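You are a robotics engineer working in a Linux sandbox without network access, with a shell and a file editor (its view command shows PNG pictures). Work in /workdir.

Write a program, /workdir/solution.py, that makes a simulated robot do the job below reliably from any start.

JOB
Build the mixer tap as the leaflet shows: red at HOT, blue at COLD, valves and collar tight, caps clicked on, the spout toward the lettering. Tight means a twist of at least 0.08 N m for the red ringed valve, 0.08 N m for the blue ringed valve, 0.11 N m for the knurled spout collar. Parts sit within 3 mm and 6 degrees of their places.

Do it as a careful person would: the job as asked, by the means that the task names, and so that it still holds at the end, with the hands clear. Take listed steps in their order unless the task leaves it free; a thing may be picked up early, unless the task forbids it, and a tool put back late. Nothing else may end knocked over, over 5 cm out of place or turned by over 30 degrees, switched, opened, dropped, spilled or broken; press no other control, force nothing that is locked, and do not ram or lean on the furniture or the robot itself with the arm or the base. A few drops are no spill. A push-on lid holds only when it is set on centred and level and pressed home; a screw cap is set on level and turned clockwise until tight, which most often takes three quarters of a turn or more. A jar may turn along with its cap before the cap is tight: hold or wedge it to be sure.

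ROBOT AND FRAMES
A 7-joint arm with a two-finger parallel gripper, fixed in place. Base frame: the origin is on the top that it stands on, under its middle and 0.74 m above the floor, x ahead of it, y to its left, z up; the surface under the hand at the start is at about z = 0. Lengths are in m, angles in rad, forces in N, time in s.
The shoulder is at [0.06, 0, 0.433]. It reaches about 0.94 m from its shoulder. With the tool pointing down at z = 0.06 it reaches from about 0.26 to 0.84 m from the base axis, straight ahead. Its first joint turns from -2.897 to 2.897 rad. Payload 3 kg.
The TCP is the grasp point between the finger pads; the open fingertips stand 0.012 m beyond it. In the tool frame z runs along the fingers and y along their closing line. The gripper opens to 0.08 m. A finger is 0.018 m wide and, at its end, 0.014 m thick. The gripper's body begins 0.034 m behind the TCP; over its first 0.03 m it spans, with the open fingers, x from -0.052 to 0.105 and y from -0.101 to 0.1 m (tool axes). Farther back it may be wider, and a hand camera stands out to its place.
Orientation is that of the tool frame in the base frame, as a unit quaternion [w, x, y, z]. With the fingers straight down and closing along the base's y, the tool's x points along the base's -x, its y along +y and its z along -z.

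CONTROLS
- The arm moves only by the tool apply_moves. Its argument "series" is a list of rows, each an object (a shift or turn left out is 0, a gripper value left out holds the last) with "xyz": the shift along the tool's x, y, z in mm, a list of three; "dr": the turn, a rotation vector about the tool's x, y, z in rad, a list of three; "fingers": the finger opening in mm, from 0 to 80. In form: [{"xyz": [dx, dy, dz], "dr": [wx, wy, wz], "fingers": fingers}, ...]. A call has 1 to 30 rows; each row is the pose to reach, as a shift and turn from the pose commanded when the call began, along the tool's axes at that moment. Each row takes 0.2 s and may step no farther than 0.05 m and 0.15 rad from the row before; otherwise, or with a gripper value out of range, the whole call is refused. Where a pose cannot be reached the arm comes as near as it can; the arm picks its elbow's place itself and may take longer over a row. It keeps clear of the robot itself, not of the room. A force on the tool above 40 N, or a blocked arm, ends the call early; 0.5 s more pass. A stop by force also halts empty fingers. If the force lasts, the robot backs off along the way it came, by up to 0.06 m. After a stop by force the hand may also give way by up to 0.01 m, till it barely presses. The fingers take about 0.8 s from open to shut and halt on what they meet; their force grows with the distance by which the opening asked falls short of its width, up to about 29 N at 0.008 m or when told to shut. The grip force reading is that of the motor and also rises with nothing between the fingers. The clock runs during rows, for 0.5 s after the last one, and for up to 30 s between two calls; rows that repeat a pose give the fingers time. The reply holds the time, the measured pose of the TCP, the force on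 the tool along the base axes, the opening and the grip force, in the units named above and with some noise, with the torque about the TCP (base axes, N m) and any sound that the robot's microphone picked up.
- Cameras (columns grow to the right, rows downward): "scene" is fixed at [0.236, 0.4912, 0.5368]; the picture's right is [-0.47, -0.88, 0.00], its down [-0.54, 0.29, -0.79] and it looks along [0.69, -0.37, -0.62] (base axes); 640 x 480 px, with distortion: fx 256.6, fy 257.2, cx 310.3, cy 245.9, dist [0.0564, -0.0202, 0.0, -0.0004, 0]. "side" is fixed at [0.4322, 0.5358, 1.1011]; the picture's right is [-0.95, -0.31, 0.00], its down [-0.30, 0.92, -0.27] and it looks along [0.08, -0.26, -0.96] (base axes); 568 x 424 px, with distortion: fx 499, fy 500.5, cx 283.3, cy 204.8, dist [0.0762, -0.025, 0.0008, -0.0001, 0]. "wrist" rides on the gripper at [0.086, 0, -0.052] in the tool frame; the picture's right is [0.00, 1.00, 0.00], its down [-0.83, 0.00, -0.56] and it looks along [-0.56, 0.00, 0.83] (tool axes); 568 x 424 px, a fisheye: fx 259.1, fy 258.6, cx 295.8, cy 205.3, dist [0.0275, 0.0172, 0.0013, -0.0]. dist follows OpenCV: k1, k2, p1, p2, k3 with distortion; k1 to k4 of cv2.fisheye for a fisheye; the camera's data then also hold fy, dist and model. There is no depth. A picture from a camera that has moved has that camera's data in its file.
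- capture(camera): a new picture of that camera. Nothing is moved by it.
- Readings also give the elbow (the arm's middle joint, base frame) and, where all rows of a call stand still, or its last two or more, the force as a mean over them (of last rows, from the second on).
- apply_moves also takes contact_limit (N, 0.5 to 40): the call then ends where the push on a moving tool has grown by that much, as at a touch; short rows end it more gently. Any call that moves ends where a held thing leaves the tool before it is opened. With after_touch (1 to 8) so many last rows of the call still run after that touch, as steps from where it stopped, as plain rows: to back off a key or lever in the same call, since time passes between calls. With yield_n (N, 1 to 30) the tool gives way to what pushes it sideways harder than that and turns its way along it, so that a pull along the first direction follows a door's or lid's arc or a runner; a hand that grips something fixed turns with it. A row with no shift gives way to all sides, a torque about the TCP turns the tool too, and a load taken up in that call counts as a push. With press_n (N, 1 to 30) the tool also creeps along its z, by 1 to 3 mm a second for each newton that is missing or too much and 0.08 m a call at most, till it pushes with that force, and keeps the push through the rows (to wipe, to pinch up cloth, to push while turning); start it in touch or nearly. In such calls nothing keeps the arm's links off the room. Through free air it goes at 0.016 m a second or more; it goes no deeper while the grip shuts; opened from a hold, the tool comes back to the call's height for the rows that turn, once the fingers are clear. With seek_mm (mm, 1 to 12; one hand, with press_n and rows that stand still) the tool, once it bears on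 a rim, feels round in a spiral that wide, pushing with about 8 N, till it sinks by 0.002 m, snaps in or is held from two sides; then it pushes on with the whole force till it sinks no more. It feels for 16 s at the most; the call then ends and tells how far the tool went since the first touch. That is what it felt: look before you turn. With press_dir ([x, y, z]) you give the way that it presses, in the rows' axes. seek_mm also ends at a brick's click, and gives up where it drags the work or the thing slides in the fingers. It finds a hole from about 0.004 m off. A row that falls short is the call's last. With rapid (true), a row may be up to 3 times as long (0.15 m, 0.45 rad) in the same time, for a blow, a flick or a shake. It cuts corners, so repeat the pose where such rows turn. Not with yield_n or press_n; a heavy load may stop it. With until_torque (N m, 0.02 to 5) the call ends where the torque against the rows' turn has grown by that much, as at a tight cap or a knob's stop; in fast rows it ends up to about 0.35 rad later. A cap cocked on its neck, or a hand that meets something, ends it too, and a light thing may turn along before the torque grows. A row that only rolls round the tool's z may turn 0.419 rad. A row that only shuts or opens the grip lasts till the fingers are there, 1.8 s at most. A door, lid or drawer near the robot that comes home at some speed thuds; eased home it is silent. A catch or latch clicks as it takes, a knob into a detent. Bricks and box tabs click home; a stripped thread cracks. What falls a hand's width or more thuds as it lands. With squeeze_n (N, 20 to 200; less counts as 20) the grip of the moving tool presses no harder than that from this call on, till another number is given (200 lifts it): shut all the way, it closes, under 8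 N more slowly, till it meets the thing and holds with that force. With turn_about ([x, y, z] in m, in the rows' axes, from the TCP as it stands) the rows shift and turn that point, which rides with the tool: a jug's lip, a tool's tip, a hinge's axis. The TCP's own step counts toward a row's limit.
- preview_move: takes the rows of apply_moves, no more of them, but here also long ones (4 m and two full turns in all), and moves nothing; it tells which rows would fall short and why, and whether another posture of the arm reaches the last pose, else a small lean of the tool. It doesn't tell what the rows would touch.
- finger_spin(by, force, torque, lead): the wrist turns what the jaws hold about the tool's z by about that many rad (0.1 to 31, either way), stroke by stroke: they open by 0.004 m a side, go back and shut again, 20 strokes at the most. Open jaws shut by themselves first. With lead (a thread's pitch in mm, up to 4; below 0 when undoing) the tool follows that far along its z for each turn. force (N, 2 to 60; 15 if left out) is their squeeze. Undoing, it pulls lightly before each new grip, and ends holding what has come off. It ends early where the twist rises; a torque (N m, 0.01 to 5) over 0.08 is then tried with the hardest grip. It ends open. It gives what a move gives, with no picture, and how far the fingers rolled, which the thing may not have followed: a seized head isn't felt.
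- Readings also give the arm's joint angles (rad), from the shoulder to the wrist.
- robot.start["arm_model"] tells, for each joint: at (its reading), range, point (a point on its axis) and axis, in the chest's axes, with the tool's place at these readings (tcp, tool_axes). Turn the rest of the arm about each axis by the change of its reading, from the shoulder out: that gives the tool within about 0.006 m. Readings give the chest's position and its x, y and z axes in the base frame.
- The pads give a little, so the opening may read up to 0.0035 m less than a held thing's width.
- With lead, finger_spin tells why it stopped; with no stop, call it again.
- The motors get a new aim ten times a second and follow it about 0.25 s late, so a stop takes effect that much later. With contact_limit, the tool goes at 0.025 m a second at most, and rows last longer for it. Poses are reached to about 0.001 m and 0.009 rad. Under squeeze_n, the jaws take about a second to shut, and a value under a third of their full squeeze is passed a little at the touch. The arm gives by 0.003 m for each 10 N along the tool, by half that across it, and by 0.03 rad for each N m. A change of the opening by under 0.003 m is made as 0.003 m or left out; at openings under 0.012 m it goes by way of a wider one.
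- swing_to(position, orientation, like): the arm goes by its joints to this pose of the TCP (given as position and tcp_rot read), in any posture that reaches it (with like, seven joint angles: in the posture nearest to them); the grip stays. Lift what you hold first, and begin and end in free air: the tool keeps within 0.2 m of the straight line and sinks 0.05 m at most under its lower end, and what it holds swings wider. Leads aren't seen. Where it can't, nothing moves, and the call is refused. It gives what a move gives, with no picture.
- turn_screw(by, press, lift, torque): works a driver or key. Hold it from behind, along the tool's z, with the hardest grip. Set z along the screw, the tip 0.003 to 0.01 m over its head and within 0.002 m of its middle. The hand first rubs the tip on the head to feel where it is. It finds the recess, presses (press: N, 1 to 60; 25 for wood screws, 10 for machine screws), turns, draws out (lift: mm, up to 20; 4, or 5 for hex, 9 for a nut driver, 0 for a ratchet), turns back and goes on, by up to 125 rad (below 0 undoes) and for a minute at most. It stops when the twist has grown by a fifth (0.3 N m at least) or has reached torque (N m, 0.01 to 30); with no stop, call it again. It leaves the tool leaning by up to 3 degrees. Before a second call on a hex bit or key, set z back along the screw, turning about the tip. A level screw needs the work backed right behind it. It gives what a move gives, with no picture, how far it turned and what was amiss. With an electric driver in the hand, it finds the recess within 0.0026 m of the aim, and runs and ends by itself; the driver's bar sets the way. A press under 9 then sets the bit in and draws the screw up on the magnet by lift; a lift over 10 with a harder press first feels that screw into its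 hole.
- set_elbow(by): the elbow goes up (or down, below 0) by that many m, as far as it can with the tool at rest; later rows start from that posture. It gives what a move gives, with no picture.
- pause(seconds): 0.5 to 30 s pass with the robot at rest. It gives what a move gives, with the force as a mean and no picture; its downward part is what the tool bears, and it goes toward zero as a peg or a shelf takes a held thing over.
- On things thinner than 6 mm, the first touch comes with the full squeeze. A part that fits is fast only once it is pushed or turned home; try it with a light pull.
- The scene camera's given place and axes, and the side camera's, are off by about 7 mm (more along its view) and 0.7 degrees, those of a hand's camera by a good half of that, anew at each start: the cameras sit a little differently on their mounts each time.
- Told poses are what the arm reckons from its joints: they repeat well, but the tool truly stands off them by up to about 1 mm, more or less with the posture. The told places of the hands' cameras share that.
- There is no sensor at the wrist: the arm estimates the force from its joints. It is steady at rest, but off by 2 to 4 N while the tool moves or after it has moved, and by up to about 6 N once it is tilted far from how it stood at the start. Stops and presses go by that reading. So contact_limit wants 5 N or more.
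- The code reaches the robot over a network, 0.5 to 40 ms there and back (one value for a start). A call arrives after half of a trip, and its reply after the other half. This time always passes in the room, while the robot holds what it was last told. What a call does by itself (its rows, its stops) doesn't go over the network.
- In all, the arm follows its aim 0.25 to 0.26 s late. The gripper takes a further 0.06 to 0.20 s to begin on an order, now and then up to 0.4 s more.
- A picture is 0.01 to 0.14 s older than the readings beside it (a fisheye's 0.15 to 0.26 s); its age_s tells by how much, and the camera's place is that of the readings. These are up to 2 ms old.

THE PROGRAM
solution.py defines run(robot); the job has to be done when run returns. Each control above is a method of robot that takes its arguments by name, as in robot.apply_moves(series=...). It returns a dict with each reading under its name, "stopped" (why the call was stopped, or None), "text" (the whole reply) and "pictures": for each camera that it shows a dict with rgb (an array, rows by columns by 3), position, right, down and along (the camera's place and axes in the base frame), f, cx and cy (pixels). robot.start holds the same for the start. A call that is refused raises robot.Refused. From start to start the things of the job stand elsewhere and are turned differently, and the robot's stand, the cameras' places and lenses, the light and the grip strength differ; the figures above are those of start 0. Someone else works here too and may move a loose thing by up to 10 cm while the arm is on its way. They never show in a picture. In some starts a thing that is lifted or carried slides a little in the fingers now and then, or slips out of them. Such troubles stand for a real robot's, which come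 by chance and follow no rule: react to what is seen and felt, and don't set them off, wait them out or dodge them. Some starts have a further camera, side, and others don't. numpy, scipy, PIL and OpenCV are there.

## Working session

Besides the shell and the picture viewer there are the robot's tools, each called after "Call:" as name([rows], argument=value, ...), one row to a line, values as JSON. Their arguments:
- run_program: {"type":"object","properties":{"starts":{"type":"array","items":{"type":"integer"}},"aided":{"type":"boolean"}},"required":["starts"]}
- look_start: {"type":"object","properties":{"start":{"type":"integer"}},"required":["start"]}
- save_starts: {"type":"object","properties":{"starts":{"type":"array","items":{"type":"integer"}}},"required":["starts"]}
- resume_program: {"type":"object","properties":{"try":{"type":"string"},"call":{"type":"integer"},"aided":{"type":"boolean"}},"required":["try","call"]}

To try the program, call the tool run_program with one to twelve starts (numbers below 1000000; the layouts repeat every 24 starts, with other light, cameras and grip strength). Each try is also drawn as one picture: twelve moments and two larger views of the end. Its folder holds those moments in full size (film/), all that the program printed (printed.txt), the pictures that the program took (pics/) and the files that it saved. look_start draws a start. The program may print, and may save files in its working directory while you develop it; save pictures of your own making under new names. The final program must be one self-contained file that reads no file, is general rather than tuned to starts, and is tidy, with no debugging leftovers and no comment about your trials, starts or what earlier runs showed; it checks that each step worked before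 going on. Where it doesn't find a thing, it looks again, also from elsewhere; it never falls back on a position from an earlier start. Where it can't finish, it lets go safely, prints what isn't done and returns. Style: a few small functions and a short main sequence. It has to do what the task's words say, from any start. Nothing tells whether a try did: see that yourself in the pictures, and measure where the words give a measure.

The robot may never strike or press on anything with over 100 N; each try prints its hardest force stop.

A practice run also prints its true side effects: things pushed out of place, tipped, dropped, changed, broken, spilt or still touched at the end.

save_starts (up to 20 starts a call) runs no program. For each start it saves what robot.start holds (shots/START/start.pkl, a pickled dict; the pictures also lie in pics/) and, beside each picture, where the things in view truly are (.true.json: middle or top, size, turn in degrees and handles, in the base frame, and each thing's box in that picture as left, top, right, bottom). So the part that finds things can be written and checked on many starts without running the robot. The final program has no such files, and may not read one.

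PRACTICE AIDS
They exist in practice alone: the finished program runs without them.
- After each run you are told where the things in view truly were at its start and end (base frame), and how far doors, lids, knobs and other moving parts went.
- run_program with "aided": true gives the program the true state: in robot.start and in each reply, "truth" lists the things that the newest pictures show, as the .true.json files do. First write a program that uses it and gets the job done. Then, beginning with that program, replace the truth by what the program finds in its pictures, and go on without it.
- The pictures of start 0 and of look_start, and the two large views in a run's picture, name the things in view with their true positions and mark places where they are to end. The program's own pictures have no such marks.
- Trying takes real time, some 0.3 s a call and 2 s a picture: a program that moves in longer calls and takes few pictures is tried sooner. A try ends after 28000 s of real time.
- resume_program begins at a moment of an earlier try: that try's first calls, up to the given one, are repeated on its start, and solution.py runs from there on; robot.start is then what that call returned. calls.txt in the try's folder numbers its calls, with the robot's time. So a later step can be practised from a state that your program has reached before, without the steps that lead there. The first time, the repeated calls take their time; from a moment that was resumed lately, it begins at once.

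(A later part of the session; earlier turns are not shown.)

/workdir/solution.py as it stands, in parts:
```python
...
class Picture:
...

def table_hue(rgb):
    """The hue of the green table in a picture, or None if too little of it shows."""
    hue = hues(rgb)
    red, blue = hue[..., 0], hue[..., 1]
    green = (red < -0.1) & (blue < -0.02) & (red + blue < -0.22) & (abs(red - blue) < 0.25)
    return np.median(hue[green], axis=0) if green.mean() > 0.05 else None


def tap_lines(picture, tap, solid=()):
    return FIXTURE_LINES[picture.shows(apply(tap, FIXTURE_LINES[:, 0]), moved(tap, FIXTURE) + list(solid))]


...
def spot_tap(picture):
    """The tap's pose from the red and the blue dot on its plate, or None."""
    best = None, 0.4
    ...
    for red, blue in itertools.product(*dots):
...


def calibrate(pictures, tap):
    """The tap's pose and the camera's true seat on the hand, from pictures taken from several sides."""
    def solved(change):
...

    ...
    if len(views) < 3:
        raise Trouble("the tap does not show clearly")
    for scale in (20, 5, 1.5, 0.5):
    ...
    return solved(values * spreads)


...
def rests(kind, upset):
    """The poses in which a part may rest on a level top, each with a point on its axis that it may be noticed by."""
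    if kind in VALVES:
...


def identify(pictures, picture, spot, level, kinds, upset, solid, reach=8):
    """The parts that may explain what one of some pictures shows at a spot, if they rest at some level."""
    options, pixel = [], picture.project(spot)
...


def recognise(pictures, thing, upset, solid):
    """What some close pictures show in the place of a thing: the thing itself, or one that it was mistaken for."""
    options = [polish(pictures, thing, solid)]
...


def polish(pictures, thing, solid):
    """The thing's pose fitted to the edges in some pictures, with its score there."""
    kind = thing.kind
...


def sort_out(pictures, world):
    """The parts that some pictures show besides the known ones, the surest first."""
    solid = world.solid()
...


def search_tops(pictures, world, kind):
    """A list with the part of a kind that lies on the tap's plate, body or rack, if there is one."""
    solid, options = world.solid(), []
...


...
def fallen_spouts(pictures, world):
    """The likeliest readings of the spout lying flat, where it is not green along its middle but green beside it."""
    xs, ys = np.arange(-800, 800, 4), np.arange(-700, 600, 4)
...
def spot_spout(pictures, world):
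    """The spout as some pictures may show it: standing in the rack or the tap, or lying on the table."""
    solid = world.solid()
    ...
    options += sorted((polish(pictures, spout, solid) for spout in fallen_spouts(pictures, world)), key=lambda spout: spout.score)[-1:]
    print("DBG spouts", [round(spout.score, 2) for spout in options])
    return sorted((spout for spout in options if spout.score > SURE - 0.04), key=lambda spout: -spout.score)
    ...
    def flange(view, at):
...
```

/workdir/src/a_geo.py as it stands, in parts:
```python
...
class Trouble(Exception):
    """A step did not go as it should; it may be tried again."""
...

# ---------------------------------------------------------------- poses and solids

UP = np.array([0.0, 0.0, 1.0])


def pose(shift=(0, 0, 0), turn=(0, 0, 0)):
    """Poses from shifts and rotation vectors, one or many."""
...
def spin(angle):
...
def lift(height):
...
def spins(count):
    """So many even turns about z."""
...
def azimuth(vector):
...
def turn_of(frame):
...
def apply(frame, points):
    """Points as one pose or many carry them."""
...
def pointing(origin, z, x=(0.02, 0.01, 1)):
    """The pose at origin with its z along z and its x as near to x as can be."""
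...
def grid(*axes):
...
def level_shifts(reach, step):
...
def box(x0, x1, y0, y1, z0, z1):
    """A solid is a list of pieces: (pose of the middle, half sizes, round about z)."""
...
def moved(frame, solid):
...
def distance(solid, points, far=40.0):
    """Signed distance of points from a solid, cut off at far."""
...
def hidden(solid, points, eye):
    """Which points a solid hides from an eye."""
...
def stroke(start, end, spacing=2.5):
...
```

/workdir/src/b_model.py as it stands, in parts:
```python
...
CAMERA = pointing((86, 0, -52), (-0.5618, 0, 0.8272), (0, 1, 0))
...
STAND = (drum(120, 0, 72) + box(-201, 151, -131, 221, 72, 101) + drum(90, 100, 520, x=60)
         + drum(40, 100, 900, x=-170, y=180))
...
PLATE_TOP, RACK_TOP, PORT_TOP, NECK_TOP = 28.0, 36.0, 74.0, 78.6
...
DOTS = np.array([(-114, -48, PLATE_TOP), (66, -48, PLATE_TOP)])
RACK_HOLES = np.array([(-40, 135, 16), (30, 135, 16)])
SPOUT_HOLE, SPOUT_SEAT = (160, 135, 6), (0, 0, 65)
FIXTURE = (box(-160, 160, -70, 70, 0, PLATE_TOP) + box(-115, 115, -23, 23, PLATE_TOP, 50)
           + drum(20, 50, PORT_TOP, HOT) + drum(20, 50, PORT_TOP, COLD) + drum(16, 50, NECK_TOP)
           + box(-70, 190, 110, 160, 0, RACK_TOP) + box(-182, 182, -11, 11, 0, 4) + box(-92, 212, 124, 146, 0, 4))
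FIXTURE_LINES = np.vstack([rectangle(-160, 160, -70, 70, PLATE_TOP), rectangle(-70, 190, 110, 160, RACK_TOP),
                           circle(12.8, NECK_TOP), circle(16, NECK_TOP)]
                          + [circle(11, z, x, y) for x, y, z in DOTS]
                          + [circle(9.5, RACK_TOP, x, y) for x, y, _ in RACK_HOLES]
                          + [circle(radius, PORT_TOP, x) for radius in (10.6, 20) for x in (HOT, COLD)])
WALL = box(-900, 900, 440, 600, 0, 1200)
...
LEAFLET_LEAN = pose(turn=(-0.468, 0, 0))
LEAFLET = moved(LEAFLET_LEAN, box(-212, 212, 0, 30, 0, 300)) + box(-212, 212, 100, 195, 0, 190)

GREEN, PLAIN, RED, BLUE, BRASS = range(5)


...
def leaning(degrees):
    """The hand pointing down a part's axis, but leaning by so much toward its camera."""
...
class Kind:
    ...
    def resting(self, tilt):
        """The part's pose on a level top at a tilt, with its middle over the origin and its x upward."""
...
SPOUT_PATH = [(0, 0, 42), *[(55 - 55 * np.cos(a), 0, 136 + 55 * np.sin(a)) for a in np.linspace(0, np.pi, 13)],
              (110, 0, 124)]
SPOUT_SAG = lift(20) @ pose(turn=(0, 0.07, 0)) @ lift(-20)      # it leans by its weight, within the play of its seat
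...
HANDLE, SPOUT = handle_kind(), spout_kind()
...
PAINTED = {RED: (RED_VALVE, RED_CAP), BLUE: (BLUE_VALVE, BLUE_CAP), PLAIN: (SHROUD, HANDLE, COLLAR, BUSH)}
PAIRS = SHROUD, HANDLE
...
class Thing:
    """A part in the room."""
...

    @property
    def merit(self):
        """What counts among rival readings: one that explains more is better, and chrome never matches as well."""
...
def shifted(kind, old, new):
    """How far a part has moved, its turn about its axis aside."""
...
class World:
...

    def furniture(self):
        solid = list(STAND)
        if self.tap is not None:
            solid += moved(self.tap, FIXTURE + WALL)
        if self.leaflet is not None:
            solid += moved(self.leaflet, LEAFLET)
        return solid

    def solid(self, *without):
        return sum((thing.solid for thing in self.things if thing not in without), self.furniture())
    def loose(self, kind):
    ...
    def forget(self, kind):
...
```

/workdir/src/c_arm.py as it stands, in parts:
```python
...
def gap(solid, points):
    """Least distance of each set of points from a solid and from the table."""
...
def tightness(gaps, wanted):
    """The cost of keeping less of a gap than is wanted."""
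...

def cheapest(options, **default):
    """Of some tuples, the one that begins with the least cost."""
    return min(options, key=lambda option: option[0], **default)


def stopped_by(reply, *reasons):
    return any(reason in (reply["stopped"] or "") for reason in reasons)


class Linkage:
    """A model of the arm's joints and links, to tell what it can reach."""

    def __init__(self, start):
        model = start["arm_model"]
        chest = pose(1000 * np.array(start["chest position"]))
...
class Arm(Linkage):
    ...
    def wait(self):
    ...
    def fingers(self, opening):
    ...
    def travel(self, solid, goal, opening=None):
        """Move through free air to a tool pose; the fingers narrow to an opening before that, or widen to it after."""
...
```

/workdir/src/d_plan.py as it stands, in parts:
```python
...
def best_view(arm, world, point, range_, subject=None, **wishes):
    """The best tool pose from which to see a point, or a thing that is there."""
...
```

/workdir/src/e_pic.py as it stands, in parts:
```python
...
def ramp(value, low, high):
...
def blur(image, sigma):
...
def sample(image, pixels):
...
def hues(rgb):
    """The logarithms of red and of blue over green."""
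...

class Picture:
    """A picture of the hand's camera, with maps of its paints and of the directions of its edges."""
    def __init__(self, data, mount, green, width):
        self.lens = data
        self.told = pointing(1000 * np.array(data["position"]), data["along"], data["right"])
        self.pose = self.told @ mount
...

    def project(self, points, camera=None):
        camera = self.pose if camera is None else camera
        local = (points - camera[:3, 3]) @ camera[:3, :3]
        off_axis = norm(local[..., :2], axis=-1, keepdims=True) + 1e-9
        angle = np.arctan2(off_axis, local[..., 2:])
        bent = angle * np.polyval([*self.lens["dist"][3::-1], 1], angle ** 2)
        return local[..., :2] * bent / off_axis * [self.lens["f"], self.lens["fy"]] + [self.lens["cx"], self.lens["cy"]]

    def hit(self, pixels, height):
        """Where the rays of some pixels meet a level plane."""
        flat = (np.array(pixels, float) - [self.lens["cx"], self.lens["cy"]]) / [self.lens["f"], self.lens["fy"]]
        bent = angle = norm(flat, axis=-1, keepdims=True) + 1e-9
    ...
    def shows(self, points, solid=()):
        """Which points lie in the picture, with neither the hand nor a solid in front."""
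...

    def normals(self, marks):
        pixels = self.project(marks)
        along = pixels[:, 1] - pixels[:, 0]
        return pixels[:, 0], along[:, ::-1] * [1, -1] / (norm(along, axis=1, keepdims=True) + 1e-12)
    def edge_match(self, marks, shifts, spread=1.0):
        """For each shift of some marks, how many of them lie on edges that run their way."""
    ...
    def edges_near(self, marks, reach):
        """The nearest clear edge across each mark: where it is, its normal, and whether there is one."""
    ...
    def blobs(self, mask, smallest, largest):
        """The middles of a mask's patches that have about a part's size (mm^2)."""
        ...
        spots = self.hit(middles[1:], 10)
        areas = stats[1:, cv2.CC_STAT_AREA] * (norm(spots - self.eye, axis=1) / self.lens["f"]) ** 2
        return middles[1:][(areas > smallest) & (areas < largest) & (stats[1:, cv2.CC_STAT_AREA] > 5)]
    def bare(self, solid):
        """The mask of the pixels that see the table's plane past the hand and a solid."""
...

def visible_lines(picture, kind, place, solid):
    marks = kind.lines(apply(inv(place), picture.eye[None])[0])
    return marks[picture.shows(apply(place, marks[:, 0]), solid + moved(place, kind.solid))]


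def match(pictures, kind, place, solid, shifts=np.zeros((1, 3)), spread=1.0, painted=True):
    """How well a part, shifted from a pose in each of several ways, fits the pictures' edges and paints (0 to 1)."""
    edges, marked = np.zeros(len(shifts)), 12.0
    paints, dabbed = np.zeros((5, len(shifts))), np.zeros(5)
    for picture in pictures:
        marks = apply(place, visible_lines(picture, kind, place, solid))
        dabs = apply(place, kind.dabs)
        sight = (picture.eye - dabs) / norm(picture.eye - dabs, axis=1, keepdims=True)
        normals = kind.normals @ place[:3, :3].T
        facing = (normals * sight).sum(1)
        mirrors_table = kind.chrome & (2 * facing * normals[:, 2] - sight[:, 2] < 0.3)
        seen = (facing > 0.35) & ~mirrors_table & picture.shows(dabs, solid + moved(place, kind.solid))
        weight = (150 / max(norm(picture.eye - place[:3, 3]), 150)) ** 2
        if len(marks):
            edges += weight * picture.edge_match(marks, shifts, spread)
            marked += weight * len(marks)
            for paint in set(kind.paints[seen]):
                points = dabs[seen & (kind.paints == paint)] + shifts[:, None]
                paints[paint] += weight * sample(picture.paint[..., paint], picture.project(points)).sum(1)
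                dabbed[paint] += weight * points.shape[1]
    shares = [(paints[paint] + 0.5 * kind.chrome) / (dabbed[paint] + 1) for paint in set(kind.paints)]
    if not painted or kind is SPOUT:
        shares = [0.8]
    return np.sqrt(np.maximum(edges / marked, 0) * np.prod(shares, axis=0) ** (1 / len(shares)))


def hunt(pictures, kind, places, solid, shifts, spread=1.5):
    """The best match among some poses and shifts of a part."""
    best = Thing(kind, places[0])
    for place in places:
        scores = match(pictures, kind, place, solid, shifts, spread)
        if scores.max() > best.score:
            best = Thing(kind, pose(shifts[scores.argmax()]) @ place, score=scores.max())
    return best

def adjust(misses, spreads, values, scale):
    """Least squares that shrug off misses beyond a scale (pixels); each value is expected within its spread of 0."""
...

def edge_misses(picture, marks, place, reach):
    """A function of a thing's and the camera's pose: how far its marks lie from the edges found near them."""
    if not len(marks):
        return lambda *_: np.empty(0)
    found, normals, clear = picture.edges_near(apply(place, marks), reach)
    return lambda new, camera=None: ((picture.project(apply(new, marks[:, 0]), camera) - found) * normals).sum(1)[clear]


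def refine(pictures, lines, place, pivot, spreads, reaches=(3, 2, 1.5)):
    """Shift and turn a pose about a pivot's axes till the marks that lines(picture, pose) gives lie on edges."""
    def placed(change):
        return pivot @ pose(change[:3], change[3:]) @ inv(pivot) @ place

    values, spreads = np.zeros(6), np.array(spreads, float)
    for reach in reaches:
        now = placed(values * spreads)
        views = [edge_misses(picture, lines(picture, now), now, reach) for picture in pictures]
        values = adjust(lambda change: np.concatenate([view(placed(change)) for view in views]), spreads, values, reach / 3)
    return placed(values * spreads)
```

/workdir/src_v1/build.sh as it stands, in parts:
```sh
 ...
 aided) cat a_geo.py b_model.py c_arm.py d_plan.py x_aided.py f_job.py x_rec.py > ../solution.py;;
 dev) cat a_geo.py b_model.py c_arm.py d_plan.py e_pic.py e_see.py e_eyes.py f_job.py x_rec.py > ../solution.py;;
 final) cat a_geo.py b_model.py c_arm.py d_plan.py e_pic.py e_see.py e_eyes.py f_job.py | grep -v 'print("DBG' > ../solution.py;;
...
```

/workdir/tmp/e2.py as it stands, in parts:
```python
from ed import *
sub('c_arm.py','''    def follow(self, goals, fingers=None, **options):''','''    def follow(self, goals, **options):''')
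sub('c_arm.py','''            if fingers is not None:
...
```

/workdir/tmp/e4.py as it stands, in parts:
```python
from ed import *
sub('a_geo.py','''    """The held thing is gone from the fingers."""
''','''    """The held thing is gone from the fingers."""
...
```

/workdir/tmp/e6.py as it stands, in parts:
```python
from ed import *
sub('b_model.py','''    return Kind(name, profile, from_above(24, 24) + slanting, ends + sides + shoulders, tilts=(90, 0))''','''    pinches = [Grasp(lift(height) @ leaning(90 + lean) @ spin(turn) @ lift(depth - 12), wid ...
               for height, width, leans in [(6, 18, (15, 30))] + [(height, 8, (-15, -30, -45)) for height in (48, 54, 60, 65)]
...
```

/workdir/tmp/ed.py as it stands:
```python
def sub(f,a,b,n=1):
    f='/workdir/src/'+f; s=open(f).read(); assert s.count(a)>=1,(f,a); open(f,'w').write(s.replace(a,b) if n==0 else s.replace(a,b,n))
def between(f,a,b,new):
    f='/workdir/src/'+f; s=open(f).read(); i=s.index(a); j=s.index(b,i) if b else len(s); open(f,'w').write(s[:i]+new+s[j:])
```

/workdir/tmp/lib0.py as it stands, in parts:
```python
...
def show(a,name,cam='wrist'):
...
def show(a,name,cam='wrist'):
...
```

```bash
cd /workdir/tmp; cat > e1.py <<'E'
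from ed import *
between('e_pic.py','''class Picture:''','''    @property
    def eye''','''def paint_shares(rgb, green):
    """How much each pixel looks like each paint, going by its hue beside that of the green table."""
    red, blue = np.moveaxis(hues(rgb) - green, -1, 0)
    off_plain = np.minimum(np.hypot(red - 0.26, blue - 0.1), np.hypot(red - 0.16, blue - 0.23))
    return np.stack([ramp(np.hypot(red, blue), 0.19, 0.09), ramp(off_plain, 0.2, 0.1),
                     ramp(red + 0.5 * np.minimum(blue, 0), 0.55, 0.85), ramp(blue - red, 0.15, 0.4),
                     ramp(-blue, 0.3, 0.5) * ramp(red, 0.1, 0.3) * ramp(red, 1.0, 0.8)], axis=-1)


def table_hue(rgb):
    """The hue of the green table in a picture, or None if too little of it shows."""
    hue = hues(rgb)
    red, blue = hue[..., 0], hue[..., 1]
    green = (red < -0.1) & (blue < -0.02) & (red + blue < -0.22) & (abs(red - blue) < 0.25)
    return np.median(hue[green], axis=0) if green.mean() > 0.05 else None


class Picture:
    """A picture of the hand's camera, with maps of its paints and of the directions of its edges."""

    def __init__(self, data, mount, green, width):
        self.lens = data
        self.told = pointing(1000 * np.array(data["position"]), data["along"], data["right"])
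        self.pose = self.told @ mount
        jaw = moved(pose((0, width / 2, 0)), box(-12, 12, -0.5, 17, -10, 14) + box(-13, 13, 0, 30, -34, -10))
        self.hand = moved(self.told @ inv(CAMERA), jaw + moved(spin(np.pi), jaw) + box(-40, 28, -110, 110, -60, -30))
        self.tone = blur(data["rgb"].astype(np.float32), 0.7)
        self.paint = paint_shares(data["rgb"], green)
        dy, dx = np.gradient(np.log(self.tone + 15), axis=(0, 1))
        energy = (dx ** 2 + dy ** 2).sum(-1, keepdims=True) + 0.05 ** 2
        self.grain = np.stack([(dx ** 2 - dy ** 2).sum(-1), 2 * (dx * dy).sum(-1)], axis=-1) / energy

''')
between('e_see.py','def table_hue','def tap_lines','')
sub('e_pic.py','''    def project(self, points, camera=None):
''','''    def project(self, points, camera=None):
        """The pixels of some points, through the fisheye lens."""
''')
sub('e_pic.py','''        return local[..., :2] * bent / off_axis * [self.lens["f"], self.lens["fy"]] + [self.lens["cx"], self.lens["cy"]]
''','''        return local[..., :2] * bent / off_axis * self.focus + self.centre
''')
sub('e_pic.py','''(np.array(pixels, float) - [self.lens["cx"], self.lens["cy"]]) / [self.lens["f"], self.lens["fy"]]''','''(np.array(pixels, float) - self.centre) / self.focus''')
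sub('e_pic.py','''np.polyval([*self.lens["dist"][3::-1], 1], angle ** 2)''','''np.polyval(self.bend, angle ** 2)''',0)
sub('e_pic.py','''self.lens["f"]) ** 2''','''self.focus[0]) ** 2''')
sub('e_pic.py','''        self.lens = data
''','''        self.focus, self.centre = np.array([data["f"], data["fy"]]), np.array([data["cx"], data["cy"]])
        self.bend = [*data["dist"][3::-1], 1]
''')
sub('e_pic.py','''    def normals(self, marks):
''','''    def normals(self, marks):
        """The pixels of some marks, and the directions across them there."""
''')
between('e_pic.py','def visible_lines','def hunt','''def visible_lines(picture, kind, place, solid):
    """The marks of those edges of a part that a picture should show."""
    marks = kind.lines(apply(inv(place), picture.eye[None])[0])
    return marks[picture.shows(apply(place, marks[:, 0]), solid + moved(place, kind.solid))]


def visible_dabs(picture, kind, place, solid):
    """The points of a part at which a picture should show its own paints, and those paints."""
    dabs, normals = apply(place, kind.dabs), kind.normals @ place[:3, :3].T
    sight = (picture.eye - dabs) / norm(picture.eye - dabs, axis=1, keepdims=True)
    facing = (normals * sight).sum(1)
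    mirrors_table = kind.chrome & (2 * facing * normals[:, 2] - sight[:, 2] < 0.3)
    seen = (facing > 0.35) & ~mirrors_table & picture.shows(dabs, solid + moved(place, kind.solid))
    return dabs[seen], kind.paints[seen]


def match(pictures, kind, place, solid, shifts=np.zeros((1, 3)), spread=1.0, painted=True):
    """How well a part, shifted from a pose in each of several ways, fits the pictures' edges and paints (0 to 1)."""
    edges, marked = np.zeros(len(shifts)), 12.0
    hits, dabbed = np.zeros((5, len(shifts))), np.zeros(5)
    for picture in pictures:
        marks = apply(place, visible_lines(picture, kind, place, solid))
        if not len(marks):
            continue
        weight = (150 / max(norm(picture.eye - place[:3, 3]), 150)) ** 2
        edges += weight * picture.edge_match(marks, shifts, spread)
        marked += weight * len(marks)
        dabs, paints = visible_dabs(picture, kind, place, solid)
        for paint in set(paints):
            points = dabs[paints == paint] + shifts[:, None]
            hits[paint] += weight * sample(picture.paint[..., paint], picture.project(points)).sum(1)
            dabbed[paint] += weight * points.shape[1]
    shares = [(hits[paint] + 0.5 * kind.chrome) / (dabbed[paint] + 1) for paint in set(kind.paints)]
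    if not painted or kind is SPOUT:
        shares = [0.8]
    return np.sqrt(np.maximum(edges / marked, 0) * np.prod(shares, axis=0) ** (1 / len(shares)))


''')
between('e_pic.py','def edge_misses',None,'''def edge_misses(picture, marks, place, reach):
    """A function of a thing's and the camera's pose: how far its marks lie from the edges found near them."""
    if not len(marks):
        return lambda *_: np.empty(0)
    found, normals, clear = (values for values in picture.edges_near(apply(place, marks), reach))
    points, found, normals = marks[clear, 0], found[clear], normals[clear]
    return lambda new, camera=None: ((picture.project(apply(new, points), camera) - found) * normals).sum(1)


def refine(pictures, lines, place, pivot, spreads, reaches=(3, 2, 1.5)):
    """Shift and turn a pose about a pivot's axes till the marks that lines(picture, pose) gives lie on edges."""
    def placed(change):
        return pivot @ pose(change[:3], change[3:]) @ inv(pivot) @ place

    def misses(change):
        return np.concatenate([view(placed(change)) for view in views])

    values, spreads = np.zeros(6), np.array(spreads, float)
    for reach in reaches:
        now = placed(values * spreads)
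        views = [edge_misses(picture, lines(picture, now), now, reach) for picture in pictures]
        values = adjust(misses, spreads, values, reach / 3)
    return placed(values * spreads)
''')
sub('e_pic.py','(values for values in picture.edges_near(apply(place, marks), reach))','picture.edges_near(apply(place, marks), reach)')
E
python3 e1.py
cat > ../src/e_see.py <<'E'


# ---------------------------------------------------------------- finding the tap and the leaflet

def tap_lines(picture, tap):
    """The marks of those edges of the tap that a picture should show."""
    return FIXTURE_LINES[picture.shows(apply(tap, FIXTURE_LINES[:, 0]), moved(tap, FIXTURE))]


def shift_tap(picture, tap, reach):
    """How well the tap fits one picture near a guess, and its pose there."""
    marks = tap_lines(picture, tap)
    if len(marks) < 80:
        return 0.0, tap
    shifts = np.vstack([level_shifts(reach, 2) + height * UP for height in np.arange(-12, 13, 4)])
    tap = pose(shifts[picture.edge_match(apply(tap, marks), shifts, 2).argmax()]) @ tap
    tap = refine([picture], tap_lines, tap, tap, [6, 6, 6, 0.01, 0.01, 0.04], (5, 3, 2))
    marks = tap_lines(picture, tap)
    return picture.edge_match(apply(tap, marks), np.zeros((1, 3)))[0] / max(len(marks), 80), tap


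def spot_tap(picture):
    """The tap's pose from the red and the blue dot on its plate, or None."""
    dots = [picture.hit(picture.blobs(picture.paint[..., paint] > 0.5, 60, 900), PLATE_TOP) for paint in (RED, BLUE)]
    guesses = [pose((red + blue) / 2, azimuth(blue - red) * UP) @ pose(-DOTS.mean(0))
               for red, blue in itertools.product(*dots) if abs(norm(blue - red) - norm(DOTS[1] - DOTS[0])) < 15]
    score, tap = likeliest([shift_tap(picture, guess, 6) for guess in guesses], default=(0, None))
    return pose(tap[:3, 3] * [1, 1, 0], azimuth(tap[:, 0]) * UP) if score > 0.4 else None


def calibrate(pictures, tap):
    """The tap's pose and the camera's true seat on the hand, from pictures taken from several sides."""
    def solved(change):
        return tap @ pose((*change[:2], 0), change[2] * UP), pose(change[3:6], change[6:])

    def misses(change):
        place, mount = solved(change)
        return np.concatenate([view(place, picture.told @ mount) for picture, view in views])

    fits = [(picture, *shift_tap(picture, tap, 22)) for picture in pictures]
    views = [(picture, edge_misses(picture, tap_lines(picture, own), own, 1.5))
             for picture, score, own in fits if score > 0.4]
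    if len(views) < 3:
        raise Trouble("the tap does not show clearly")
    values, spreads = np.zeros(9), np.array([20, 20, 0.05, 6, 6, 8, 0.01, 0.01, 0.01])
    for scale in (20, 5, 1.5, 0.5):
        values = adjust(misses, spreads, values, scale)
    return solved(values * spreads)


def spot_leaflet(pictures, tap):
    """The leaflet's pose, or None: it is pale along its foot, with the green table before and beside it."""
    def greenness(points):
        points = points + shifts[:, None]
        return np.max([sample(table, view.project(points)) for table, view in zip(tables, pictures)], axis=0).mean(1)

    def lines(picture, place):
        return edges[picture.shows(apply(place, edges[:, 0]), moved(tap, FIXTURE))]

    xs, depths = np.linspace(-200, 200, 21), np.linspace(5, 50, 5)
    pale = apply(LEAFLET_LEAN, np.vstack([grid(xs, [0], [6]), grid([-204, 204], [0], depths)]))
    green = np.vstack([grid(xs, [-6], [0]), grid([-218, 218], depths - 5, [0])])
    edges = apply(LEAFLET_LEAN, np.vstack([stroke((-210, 0, 0), (210, 0, 0), 6)]
                                          + [stroke((x, 0, 0), (x, 0, 120), 6) for x in (-210, 210)]))
    shifts = grid(np.arange(-420, 221, 6), np.arange(165, 310, 5), [0]) @ tap[:3, :3].T
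    tables = [picture.paint[..., GREEN] * picture.bare(moved(tap, FIXTURE)) for picture in pictures]
    options = []
    for place in tap @ spin(np.arange(-0.4, 0.41, 0.04)):
        scores = (1 - greenness(apply(place, pale))) * greenness(apply(place, green))
        options.append((scores.max(), pose(shifts[scores.argmax()]) @ place))
    score, place = likeliest(options)
    return refine(pictures, lines, place, place, [8, 8, 0, 0, 0, 0.03], (6, 4, 2)) if score > 0.4 else None


# ---------------------------------------------------------------- finding the parts

SURE, LIKELY = 0.42, 0.25         # scores of a match


def rests(kind, upset):
    """The poses in which a part may rest on a level top, each with a point on its axis that it may be noticed by."""
    if kind in VALVES:
        flat, propped = (pointing((0, 0, 10.5), (np.cos(up), 0, np.sin(up)), UP) for up in (0, 0.6))
        lying = (flat, 36), (propped, 36), (flat, 3)
        return [(pose(), 36)] + [(turn @ rest, height) for rest, height in lying for turn in spins(24)]
    return [(turn @ kind.resting(tilt), kind.height / 2 if tilt else kind.height - 4)
            for tilt in kind.tilts if kind in upset or not tilt
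            for turn in spins(24)[:24 if tilt == 90 else 6 if kind is HANDLE else 1]]


def polish(pictures, thing, solid):
    """The thing's pose fitted to the edges in some pictures, with its score there."""
    kind = thing.kind
    pictures = [picture for picture in pictures if picture.shows(thing.points[::5]).mean() > 0.4]
    if not pictures:
        return Thing(kind, thing.pose)
    if kind is SPOUT and thing.upright:
        places = thing.pose @ spin(np.arange(-0.3, 0.31, 0.02))
        pivot = place = hunt(pictures, kind, places, solid, level_shifts(2, 1)).pose
        spreads = [1, 1, 1, 0.015, 0.03, 0.03]
    else:
        place = hunt(pictures, kind, [thing.pose], solid, level_shifts(4, 1.5)).pose
        propped = kind in VALVES and thing.lies and abs(place[2, 2]) > 0.1
        pivot = pointing(Thing(kind, place).middle, UP, place[:3, 2 if thing.lies else 0])
        spreads = [3, 3, 3 * propped, 0, 0.2 * propped, 0.15 * (thing.lies or kind.symmetry < 24)]
    place = refine(pictures, lambda picture, at: visible_lines(picture, kind, at, solid), place, pivot, spreads)
    return Thing(kind, place, score=match(pictures, kind, place, solid)[0],
                 marks=max(len(visible_lines(picture, kind, place, solid)) for picture in pictures))


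def identify(pictures, picture, spot, level, kinds, upset, solid, reach=8):
    """The parts that may explain what one of some pictures shows at a spot, if they rest at some level."""
    options, pixel = [], picture.project(spot)
    for kind in kinds:
        for rest, height in rests(kind, upset):
            point = apply(rest, height * UP[None])[0]
            place = pose(picture.hit(pixel, point[2] + level) - point) @ rest
            in_sight = picture.shows(apply(place, height * UP[None]), solid)[0]
            if in_sight and distance(solid, apply(place, kind.points)).min() > 1 - reach:
                options.append(hunt([picture], kind, [place], solid, level_shifts(reach, 2)))
    options = sorted(options, key=lambda thing: -thing.score)[:6 if set(kinds) & upset else 3]
    return [polish(pictures, thing, solid) for thing in options if thing.score > 0.15]


def recognise(pictures, thing, upset, solid):
    """What some close pictures show in the place of a thing: the thing itself, or one that it was mistaken for."""
    options = [polish(pictures, thing, solid)]
    if thing.kind not in VALVES:
        kinds = [kind for alike in PAINTED.values() if thing.kind in alike for kind in alike if kind not in VALVES]
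        others = identify(pictures, pictures[-1], options[0].middle, thing.points[:, 2].min(), kinds, upset, solid)
        options += [other for other in others if other.score > SURE and other.merit > options[0].merit + 0.015]
    return max(options, key=lambda option: option.merit)


def patches(pictures, paint, solid):
    """The spots at which some pictures show a part's worth of a paint, with those pictures, the best seen first."""
    found = []
    for picture in pictures:
        if paint == PLAIN:
            pixels = picture.blobs(blur((1 - picture.paint[..., GREEN]) * picture.bare(solid), 1.5) > 0.5, 200, 3000)
        else:
            pixels = picture.blobs(picture.paint[..., paint] > 0.5, 20, 900)
        found += [(spot, picture) for spot in picture.hit(pixels, 12)
                  if norm(spot - picture.eye) < 1.7 * picture.eye[2]]
    return sorted(found, key=lambda patch: norm((patch[0] - patch[1].eye) * [2, 2, 1]))


def overlap(one, other):
    axis = np.outer(np.linspace(0.1, 0.9, 7) * one.kind.height, UP)
    return distance(other.solid, apply(one.pose, axis)).min() < 1


def sort_out(pictures, world):
    """The parts that some pictures show besides the known ones, the surest first."""
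    solid = world.solid()
    options = [Thing(kind, place, score=match(pictures, kind, place, solid)[0])
               for kind in VALVES for place in world.tap @ pose(RACK_HOLES)]
    for paint, kinds in PAINTED.items():
        tried = []
        for spot, picture in patches(pictures, paint, solid):
            sure = sum((thing.solid for thing in options if thing.score > SURE), [])
            explained = hidden(sure, spot[None] - 8 * UP, picture.eye)[0]
            if not explained and sum(norm(spot - old) < 10 for old in tried) < 2:
                found = identify(pictures, picture, spot, 0, kinds, world.upset, solid)
                options += found
                tried += [spot] * bool(found)
    things = []
    for thing in sorted(options, key=lambda thing: -thing.merit):
        if thing.score > LIKELY and not any(overlap(thing, other) for other in things + world.things):
            things.append(thing)
    return things


def search_tops(pictures, world, kind):
    """A list with the part of a kind that lies on the tap's plate, body or rack, if there is one."""
    solid, options = world.solid(), []
    tops = [grid(np.arange(-140, 141, 35), (-47, 47), [PLATE_TOP]), grid((-140, 140), [0], [PLATE_TOP]),
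            grid((-45, 45), [0], [50]), grid(np.arange(-50, 171, 36), [135], [RACK_TOP])]
    for top in apply(world.tap, np.vstack(tops)):
        views = [picture for picture in pictures if picture.shows(top[None] + 10 * UP, solid)[0]]
        if views:
            picture = min(views, key=lambda view: norm(view.eye - top))
            options += identify(pictures, picture, top + 10 * UP, top[2], [kind], world.upset, solid, reach=24)
    options = [thing for thing in options if thing.score > SURE and distance(solid, thing.points).min() > -3]
    return sorted(options, key=lambda thing: -thing.merit)[:1]


def green_map(pictures, spots, solid):
    """How green some pictures show each of a grid of spots; near pictures count most."""
    flat = spots.reshape(-1, 3)
    weights = [picture.shows(flat, solid) * (200 / norm(flat - picture.eye, axis=1)) ** 4 for picture in pictures]
    greens = [sample(picture.paint[..., GREEN], picture.project(spots)).ravel() for picture in pictures]
    green = (np.multiply(weights, greens).sum(0) + 1e-4) / (np.sum(weights, axis=0) + 3e-4)
    return green.reshape(spots.shape[:2]).astype(np.float32)


def fallen_spouts(pictures, world):
    """The likeliest readings of the spout lying flat, where it is not green along its middle but green beside it."""
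    def greenness(points):
        return np.mean([np.roll(green, -cell, (0, 1)) for cell in np.round(points[:, :2] / 4).astype(int)], axis=0)

    xs, ys = np.arange(-800, 800, 4), np.arange(-700, 600, 4)
    spots = grid(xs, ys, [0])
    green = green_map(pictures, apply(world.tap, spots + 15 * UP).reshape(len(xs), -1, 3), world.solid())
    marks = np.vstack([stroke(a, b, 20) for a, b in zip(SPOUT_PATH, SPOUT_PATH[1:])])
    across = np.cross(marks[:, 1] - marks[:, 0], (0, 1, 0))
    across *= 24 / norm(across, axis=1, keepdims=True)
    options = []
    for turn, side in itertools.product(spins(60), (-1, 1)):
        rest = turn @ pose(14 * UP, (0, np.radians(91), 0)) @ spin(side * np.pi / 2)
        left, middle, right = (greenness(apply(rest, marks[:, 0] + offset * across)) for offset in (-1, 0, 1))
        scores = left * right * (1 - middle) ** 2
        place = world.tap @ pose(spots[scores.argmax()]) @ rest
        if scores.max() > 0.1 and distance(world.solid(), apply(place, marks[:, 0])).min() > 0:
            options.append(Thing(SPOUT, place, score=scores.max()))
    return sorted(options, key=lambda spout: -spout.score)[:3]


def spot_spout(pictures, world):
    """The spout as some pictures may show it: standing in the rack or the tap, or lying on the table."""
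    solid = world.solid()
    standing = [hunt(pictures, SPOUT, world.tap @ pose(hole) @ spins(48) @ SPOUT_SAG, solid, level_shifts(3, 3), 3)
                for hole in (SPOUT_HOLE, SPOUT_SEAT)]
    lying = [polish(pictures, spout, solid) for spout in fallen_spouts(pictures, world)]
    options = [polish(pictures, spout, solid) for spout in standing] + sorted(lying, key=lambda spout: spout.score)[-1:]
    print("DBG spouts", [round(spout.score, 2) for spout in options])
    return sorted((spout for spout in options if spout.score > SURE - 0.04), key=lambda spout: -spout.score)


def spot_flange(picture, tool, grasp):
    """How clearly the held spout's flange stands out before a plain ground, and the grasp that it then hangs by."""
    def lines(view, at):
        marks = visible_lines(view, SPOUT, at, [])
        return marks[marks[:, 0, 2] < 43]

    rim, place = spins(48)[:, :3, 0], tool @ inv(grasp)
    rim = rim[picture.shows(apply(place, 14 * rim + 31 * UP), moved(place, SPOUT.solid))]
    if not len(rim):
        return 0.0, grasp
    turns = grid(np.arange(-0.04, 0.041, 0.002), np.arange(-0.15, 0.151, 0.002), [0])
    places = tool @ pose(turn=turns) @ inv(grasp)
    bands = np.log([sample(picture.tone, picture.project(apply(places, radius * rim + 31 * UP))) + 15
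                    for radius in (12.5, 14.5, 16.5, 18.5)])
    inside, _, outside, beyond = np.minimum(norm(bands - bands[1], axis=-1), 0.3).mean(-1)
    scores = inside - outside - beyond / 2 - 0.1 * norm(turns, axis=1)
    place = refine([picture], lines, places[scores.argmax()], tool, [0, 0, 0, 0.01, 0.01, 0], (1.5, 1.5))
    return scores.max() / 0.3, inv(place) @ tool


def spot_held(picture, kind, tool, grasp, solid):
    """How well a held part matches near the grasp last known, and the grasp by which it then sits in the fingers."""
    shifts = grid(np.arange(-9, 9.1, 0.75), (-1, 0, 1), np.arange(-9, 12.1, 0.75)) @ tool[:3, :3].T
    options, painted = [], kind in VALVES + CAPS
    for tilt in np.arange(-4, 5) * (0.02 if kind is SPOUT else 0.08):
        place = tool @ pose(turn=(0, tilt, 0)) @ inv(grasp)
        scores = match([picture], kind, place, solid, shifts, painted=painted)
        scores -= 0.03 * np.log1p(norm(shifts, axis=1)) + 0.15 * np.sqrt(abs(tilt))
        options.append((scores.max(), pose(shifts[scores.argmax()]) @ place))
    place = refine([picture], lambda view, at: visible_lines(view, kind, at, solid), likeliest(options)[1], tool,
                   [1, 1, 1, 0.01, 0.015, 0.01])
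    return match([picture], kind, place, solid, painted=painted)[0], inv(place) @ tool
E
cat > ../src/e_eyes.py <<'E'


class Eyes:
    """Keeps what is known of the room up to date, through the hand's camera."""

    AROUND = [(-270, 120), (-270, -130), (0, -190), (270, -130), (270, 120), (0, 190)]

    def __init__(self, arm, world):
        self.arm, self.world = arm, world
        self.mount, self.green = np.eye(4), table_hue(arm.robot.start["pictures"]["wrist"]["rgb"])

    def look(self):
        """A picture from where the hand is, once it is at rest."""
        self.arm.wait()
        data = self.arm.robot.capture(camera="wrist")["pictures"]["wrist"]
        if self.green is None:
            self.green = table_hue(data["rgb"])
        return Picture(data, self.mount, 0 if self.green is None else self.green, self.arm.width)

    def look_at(self, point, range_, **wishes):
        """A list with a picture of a point, or an empty one if the camera can't be brought there."""
        try:
            self.arm.travel(self.world.solid(), best_view(self.arm, self.world, point, range_, **wishes), opening=80)
        except Trouble:
            return []
        return [self.look()]

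    def look_over(self, places, height, range_, attempt=0):
        """Pictures of some places in the tap's frame, from another side with each attempt."""
        points = apply(self.world.tap, np.array([(x, y, height) for x, y in places]))
        return sum((self.look_at(point, range_, heading=2.0 * attempt or None) for point in points), [])

    def tour(self, attempt=0):
        """Pictures of the table all round the tap, farther out with each attempt."""
        spread = 1 + 0.2 * attempt
        return self.look_over([(x * spread, min(y * spread, 190)) for x, y in self.AROUND], 0, 270, attempt)

    def find_tap(self):
        """Find the tap roughly, turning the camera every way till it shows."""
        arm, world = self.arm, self.world
        above = pose(arm.tool[:3, 3] * [0.9, 0.9, 0] + 380 * UP)
        for heading in np.pi * np.array([1, 0.5, 0, 1.5, 1.25, 0.75, 0.25, 1.75]):
            world.tap = spot_tap(self.look())
            if world.tap is not None:
                return
            arm.travel(world.solid(), above @ spin(heading) @ leaning(-20), opening=80)
        raise Trouble("the tap is nowhere to be seen")

    def measure_tap(self):
        """Measure the tap's pose and the camera's true seat on the hand; the pictures taken for that."""
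        world, pictures = self.world, []
        inward = azimuth(world.tap[:, 3]) + np.pi
        for attempt in range(3):
            world.things = [Thing(SPOUT, world.tap @ pose(SPOUT_HOLE))]
            for x, heading in ((0, -1.6), (-50, -0.2), (50, 1.5), (0, 3.0)):
                point = apply(world.tap, np.array([[x, 20, 40]]))[0]
                pictures += self.look_at(point, 190, heading=inward + heading + 0.5 * attempt)
            with contextlib.suppress(Trouble):
                world.tap, self.mount = calibrate(pictures, world.tap)
                world.things[0].pose = world.tap @ pose(SPOUT_HOLE)
                for picture in pictures:
                    picture.pose = picture.told @ self.mount
                return pictures
        raise Trouble("the tap does not show clearly")

    def find_all(self):
        """Find the tap, the leaflet and the loose parts."""
        self.find_tap()
        pictures = self.measure_tap()
        for attempt in range(2):
            pictures += self.tour(attempt)
            self.world.leaflet = spot_leaflet(pictures, self.world.tap)
            if self.world.leaflet is not None:
                break
        self.update(pictures)

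    def correct(self, thing, pictures):
        """Correct a loose thing by those of some pictures that show its place well, or forget it if it is gone."""
        solid, tops = self.world.solid(thing), thing.points[thing.points[:, 2] > thing.middle[2]]
        views = [picture for picture in pictures if picture.shows(tops, solid).mean() > 0.6
                 and norm(picture.eye - thing.middle) < min(1.4 * picture.eye[2], 400)]
        if views:
            close = min(norm(picture.eye - thing.middle) for picture in views) < 230
            seen = recognise(views, thing, self.world.upset, solid) if close else polish(views, thing, solid)
            print("DBG now", thing.kind.name, thing.rank, "is", seen.kind.name, seen.rank, round(seen.score, 2)) if (seen.kind, seen.rank) != (thing.kind, thing.rank) else 0
            thing.kind, thing.pose, thing.score = seen.kind, seen.pose, seen.score
            if seen.score < LIKELY:
                print("DBG gone", thing.kind.name, np.round(thing.middle), round(seen.score, 2))
                self.world.things.remove(thing)

    def update(self, pictures):
        """Correct the loose things that some pictures show, and add new ones."""
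        world = self.world
        for thing in [thing for thing in world.things if not thing.fitted and thing.kind is not SPOUT]:
            self.correct(thing, pictures)
        for thing in sort_out(pictures, world):
            known = sum(other.kind is thing.kind for other in world.things)
            if thing.score > SURE or known < (2 if thing.kind in PAIRS else 1):
                print("DBG new", thing.kind.name, np.round(thing.middle), round(thing.score, 2))
                world.things.append(thing)

    def search(self, kind, attempt):
        """Look all over for a part of a kind: below the hand, round the tap and on it."""
        world = self.world
        world.upset.add(kind)
        self.update(self.look_at(self.arm.tool[:3, 3] * [1, 1, 0], 270) + self.tour(attempt))
        if not world.loose(kind):
            world.things += search_tops(self.look_over(grid((-100, 100), (-45, 90)), 40, 200, attempt), world, kind)

    def inspect(self, thing):
        """Look at a loose thing from close by, and from a second side if that leaves a doubt."""
        wishes = {"subject": thing, "slant": 0.0 if thing.kind in VALVES else 0.35}
        first = self.look_at(thing.middle, 150, **wishes)
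        self.update(first)
        if thing in self.world.things and (thing.score < SURE + 0.1 or thing.kind in self.world.upset):
            self.update(first + self.look_at(thing.middle, 150, avoid=[view.eye for view in first], **wishes))
        print("DBG found", thing.kind.name, round(thing.score, 2), np.round(thing.middle), thing.rank)

    def refit(self, thing):
        """Correct a thing's pose from where the hand stands; whether it is there, for all that can be seen."""
        picture, solid = self.look(), self.world.solid(thing)
        seen = polish([picture], thing, solid)
        print("DBG refit", thing.kind.name, round(seen.score, 2), np.round(seen.middle - thing.middle, 1))
        if seen.score > LIKELY:
            thing.pose, thing.score = seen.pose, seen.score
        return seen.score > LIKELY or picture.shows(thing.points, solid).mean() < 0.5

    def spout_guesses(self):
        """Where the spout may be: where it was, or else where it seems to have fallen."""
        yield from self.world.loose(SPOUT)
        for attempt in range(3):
            yield from spot_spout(self.look_over([(190, 50), (-20, 50)], 170, 250, attempt), self.world)
            yield from spot_spout(self.tour(attempt), self.world)

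    def find_spout(self):
        """The spout, just seen from above and from aside."""
        world = self.world
        for spout in self.spout_guesses():
            world.forget(SPOUT)
            solid, middle = world.solid(), apply(spout.pose, np.array([[50, 0, 120]]))[0]
            world.things.append(spout)
            above = self.look_at(middle, 220, subject=spout)
            avoid = [middle + 180 * UP + side * spout.pose[:3, 0] for side in (-124, 0, 124)]
            for _ in range(2):
                aside = self.look_at(middle, 220, subject=spout, slant=0.6, avoid=avoid)
                seen = polish(above + aside, spout, solid)
                print("DBG spout", round(seen.score, 2), [round(match([p], SPOUT, seen.pose, solid)[0], 2) for p in above + aside], np.round(seen.middle), np.round(seen.middle - spout.middle, 1))
                if min(seen.score, match(aside, SPOUT, seen.pose, solid)[0] + 0.03) > SURE:
                    spout.pose = seen.pose
                    return spout
                avoid += [view.eye for view in aside]
            world.forget(SPOUT)
        raise Trouble("the spout is nowhere to be seen")

    def spout_in_hand(self, hover):
        """Correct the spout's grasp somewhere near a hover where the bare table is behind its flange."""
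        arm, solid = self.arm, self.world.solid()
        shifts = level_shifts(200, 40)
        tools = pose(shifts) @ hover
        spouts = tools @ inv(arm.grasp)
        eyes, flanges = (tools @ CAMERA)[:, :3, 3], (spouts @ lift(30))[:, :3, 3]
        grounds = flanges + (flanges - eyes) * flanges[:, 2:] / (eyes - flanges)[:, 2:]
        costs = arm.costs(solid, tools, arm.width) + tightness(gap(solid, apply(spouts, SPOUT.points)), 20)
        costs += norm(shifts, axis=1) / 100 + (45 - distance(solid, np.linspace(flanges, grounds, 8), 45).min(0)) / 3
        for _ in range(3):
            index = costs.argmin()
            arm.travel(solid, tools[index])
            if self.in_hand(self.look()):
                break
            costs += 10 * (norm(shifts - shifts[index], axis=1) < 60)

    def in_hand(self, picture):
        """Correct the grasp for how the held part sits in the fingers; whether the picture told that."""
        arm, kind = self.arm, self.arm.held.kind
        if kind is SPOUT and abs(arm.grasp[1, 1]) > 0.7:
            score, grasp = spot_flange(picture, arm.tool, arm.grasp)
        else:
            score, grasp = spot_held(picture, kind, arm.tool, arm.grasp, self.world.solid())
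        print("DBG hand", round(score, 2), np.round((inv(grasp) - inv(arm.grasp))[:3, 3], 1), np.round(np.degrees(turn_of(inv(grasp) @ arm.grasp)), 1))
        clear = score > (LIKELY if shifted(kind, inv(grasp), inv(arm.grasp)) < 3 else SURE)
        if clear:
            arm.grasp = grasp
        return clear

    def aim(self, picture):
        """The shift by which a picture has the tap off its pose; it makes up for the arm's errors in that posture."""
        def lines(view, tap):
            solid = moved(tap @ inv(world.tap), world.solid()) + held
            marks = np.vstack([FIXTURE_LINES] + [apply(place, kind.lines(apply(inv(tap @ place), view.eye[None])[0]))
                                                 for kind, place in parts])
            return marks[view.shows(apply(tap, marks[:, 0]), solid)]

        world, arm = self.world, self.arm
        held = moved(arm.load, arm.held.kind.solid) if arm.held else []
        parts = [(thing.kind, inv(world.tap) @ thing.pose) for thing in world.things if thing.fitted]
        pivot = pose(arm.tool[:3, 3] * [1, 1, 0] + 70 * UP)
        tap = refine([picture], lines, world.tap, pivot, [1.5, 1.5, 1, 0.002, 0.002, 0.003], (4, 2, 1.5))
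        print("DBG aim", np.round((tap @ inv(world.tap) @ pivot - pivot)[:3, 3], 1))
        return pose((tap @ inv(world.tap) @ pivot - pivot)[:3, 3])

    def height_of(self, thing):
        """How far a part stands above the pose that it should have on the tap (infinite if it isn't there)."""
        pictures, solid, heights, scores = [self.look()], self.world.solid(thing), np.arange(-3, 16, 0.5), []
        for picture in pictures:
            scores.append(match([picture], thing.kind, self.aim(picture) @ thing.pose, solid, np.outer(heights, UP),
                                painted=thing.kind in VALVES + CAPS))
            score = np.mean(scores, axis=0)
            height = heights[score.argmax()] if score.max() > LIKELY else np.inf
            print("DBG height", heights[score.argmax()], round(score.max(), 2))
            if height > 1.7 and len(pictures) < 3:
                pictures += self.look_at(thing.middle, 120, subject=thing, slant=0.6,
                                         avoid=[seen.eye for seen in pictures])
        return height
E
cat > e1.py <<'E'
from ed import *
sub('c_arm.py','''def cheapest(options, **default):
    """Of some tuples, the one that begins with the least cost."""
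    return min(options, key=lambda option: option[0], **default)


''','')
sub('a_geo.py','''

# ---------------------------------------------------------------- poses and solids
''','''

def cheapest(options, **default):
    """Of some tuples, the one that begins with the least cost."""
    return min(options, key=lambda option: option[0], **default)


def likeliest(options, **default):
    """Of some tuples, the one that begins with the best score."""
    return max(options, key=lambda option: option[0], **default)


# ---------------------------------------------------------------- poses and solids
''')
between('b_model.py','''    def furniture(self):''','''    def solid(self, *without)''','''    def furniture(self):
        """All that is solid but the parts. Till the leaflet is seen, the hand keeps out of the room behind the rack."""
        if self.tap is None:
            return STAND
        backdrop = moved(self.tap, BEHIND_RACK) if self.leaflet is None else moved(self.leaflet, LEAFLET)
        return STAND + moved(self.tap, FIXTURE + WALL) + backdrop

''')
sub('b_model.py','''
GREEN, PLAIN''','''BEHIND_RACK = moved(pose((-110, 190, 0)), LEAFLET)

GREEN, PLAIN''')
E
python3 e1.py
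```

```text
(no output)
```

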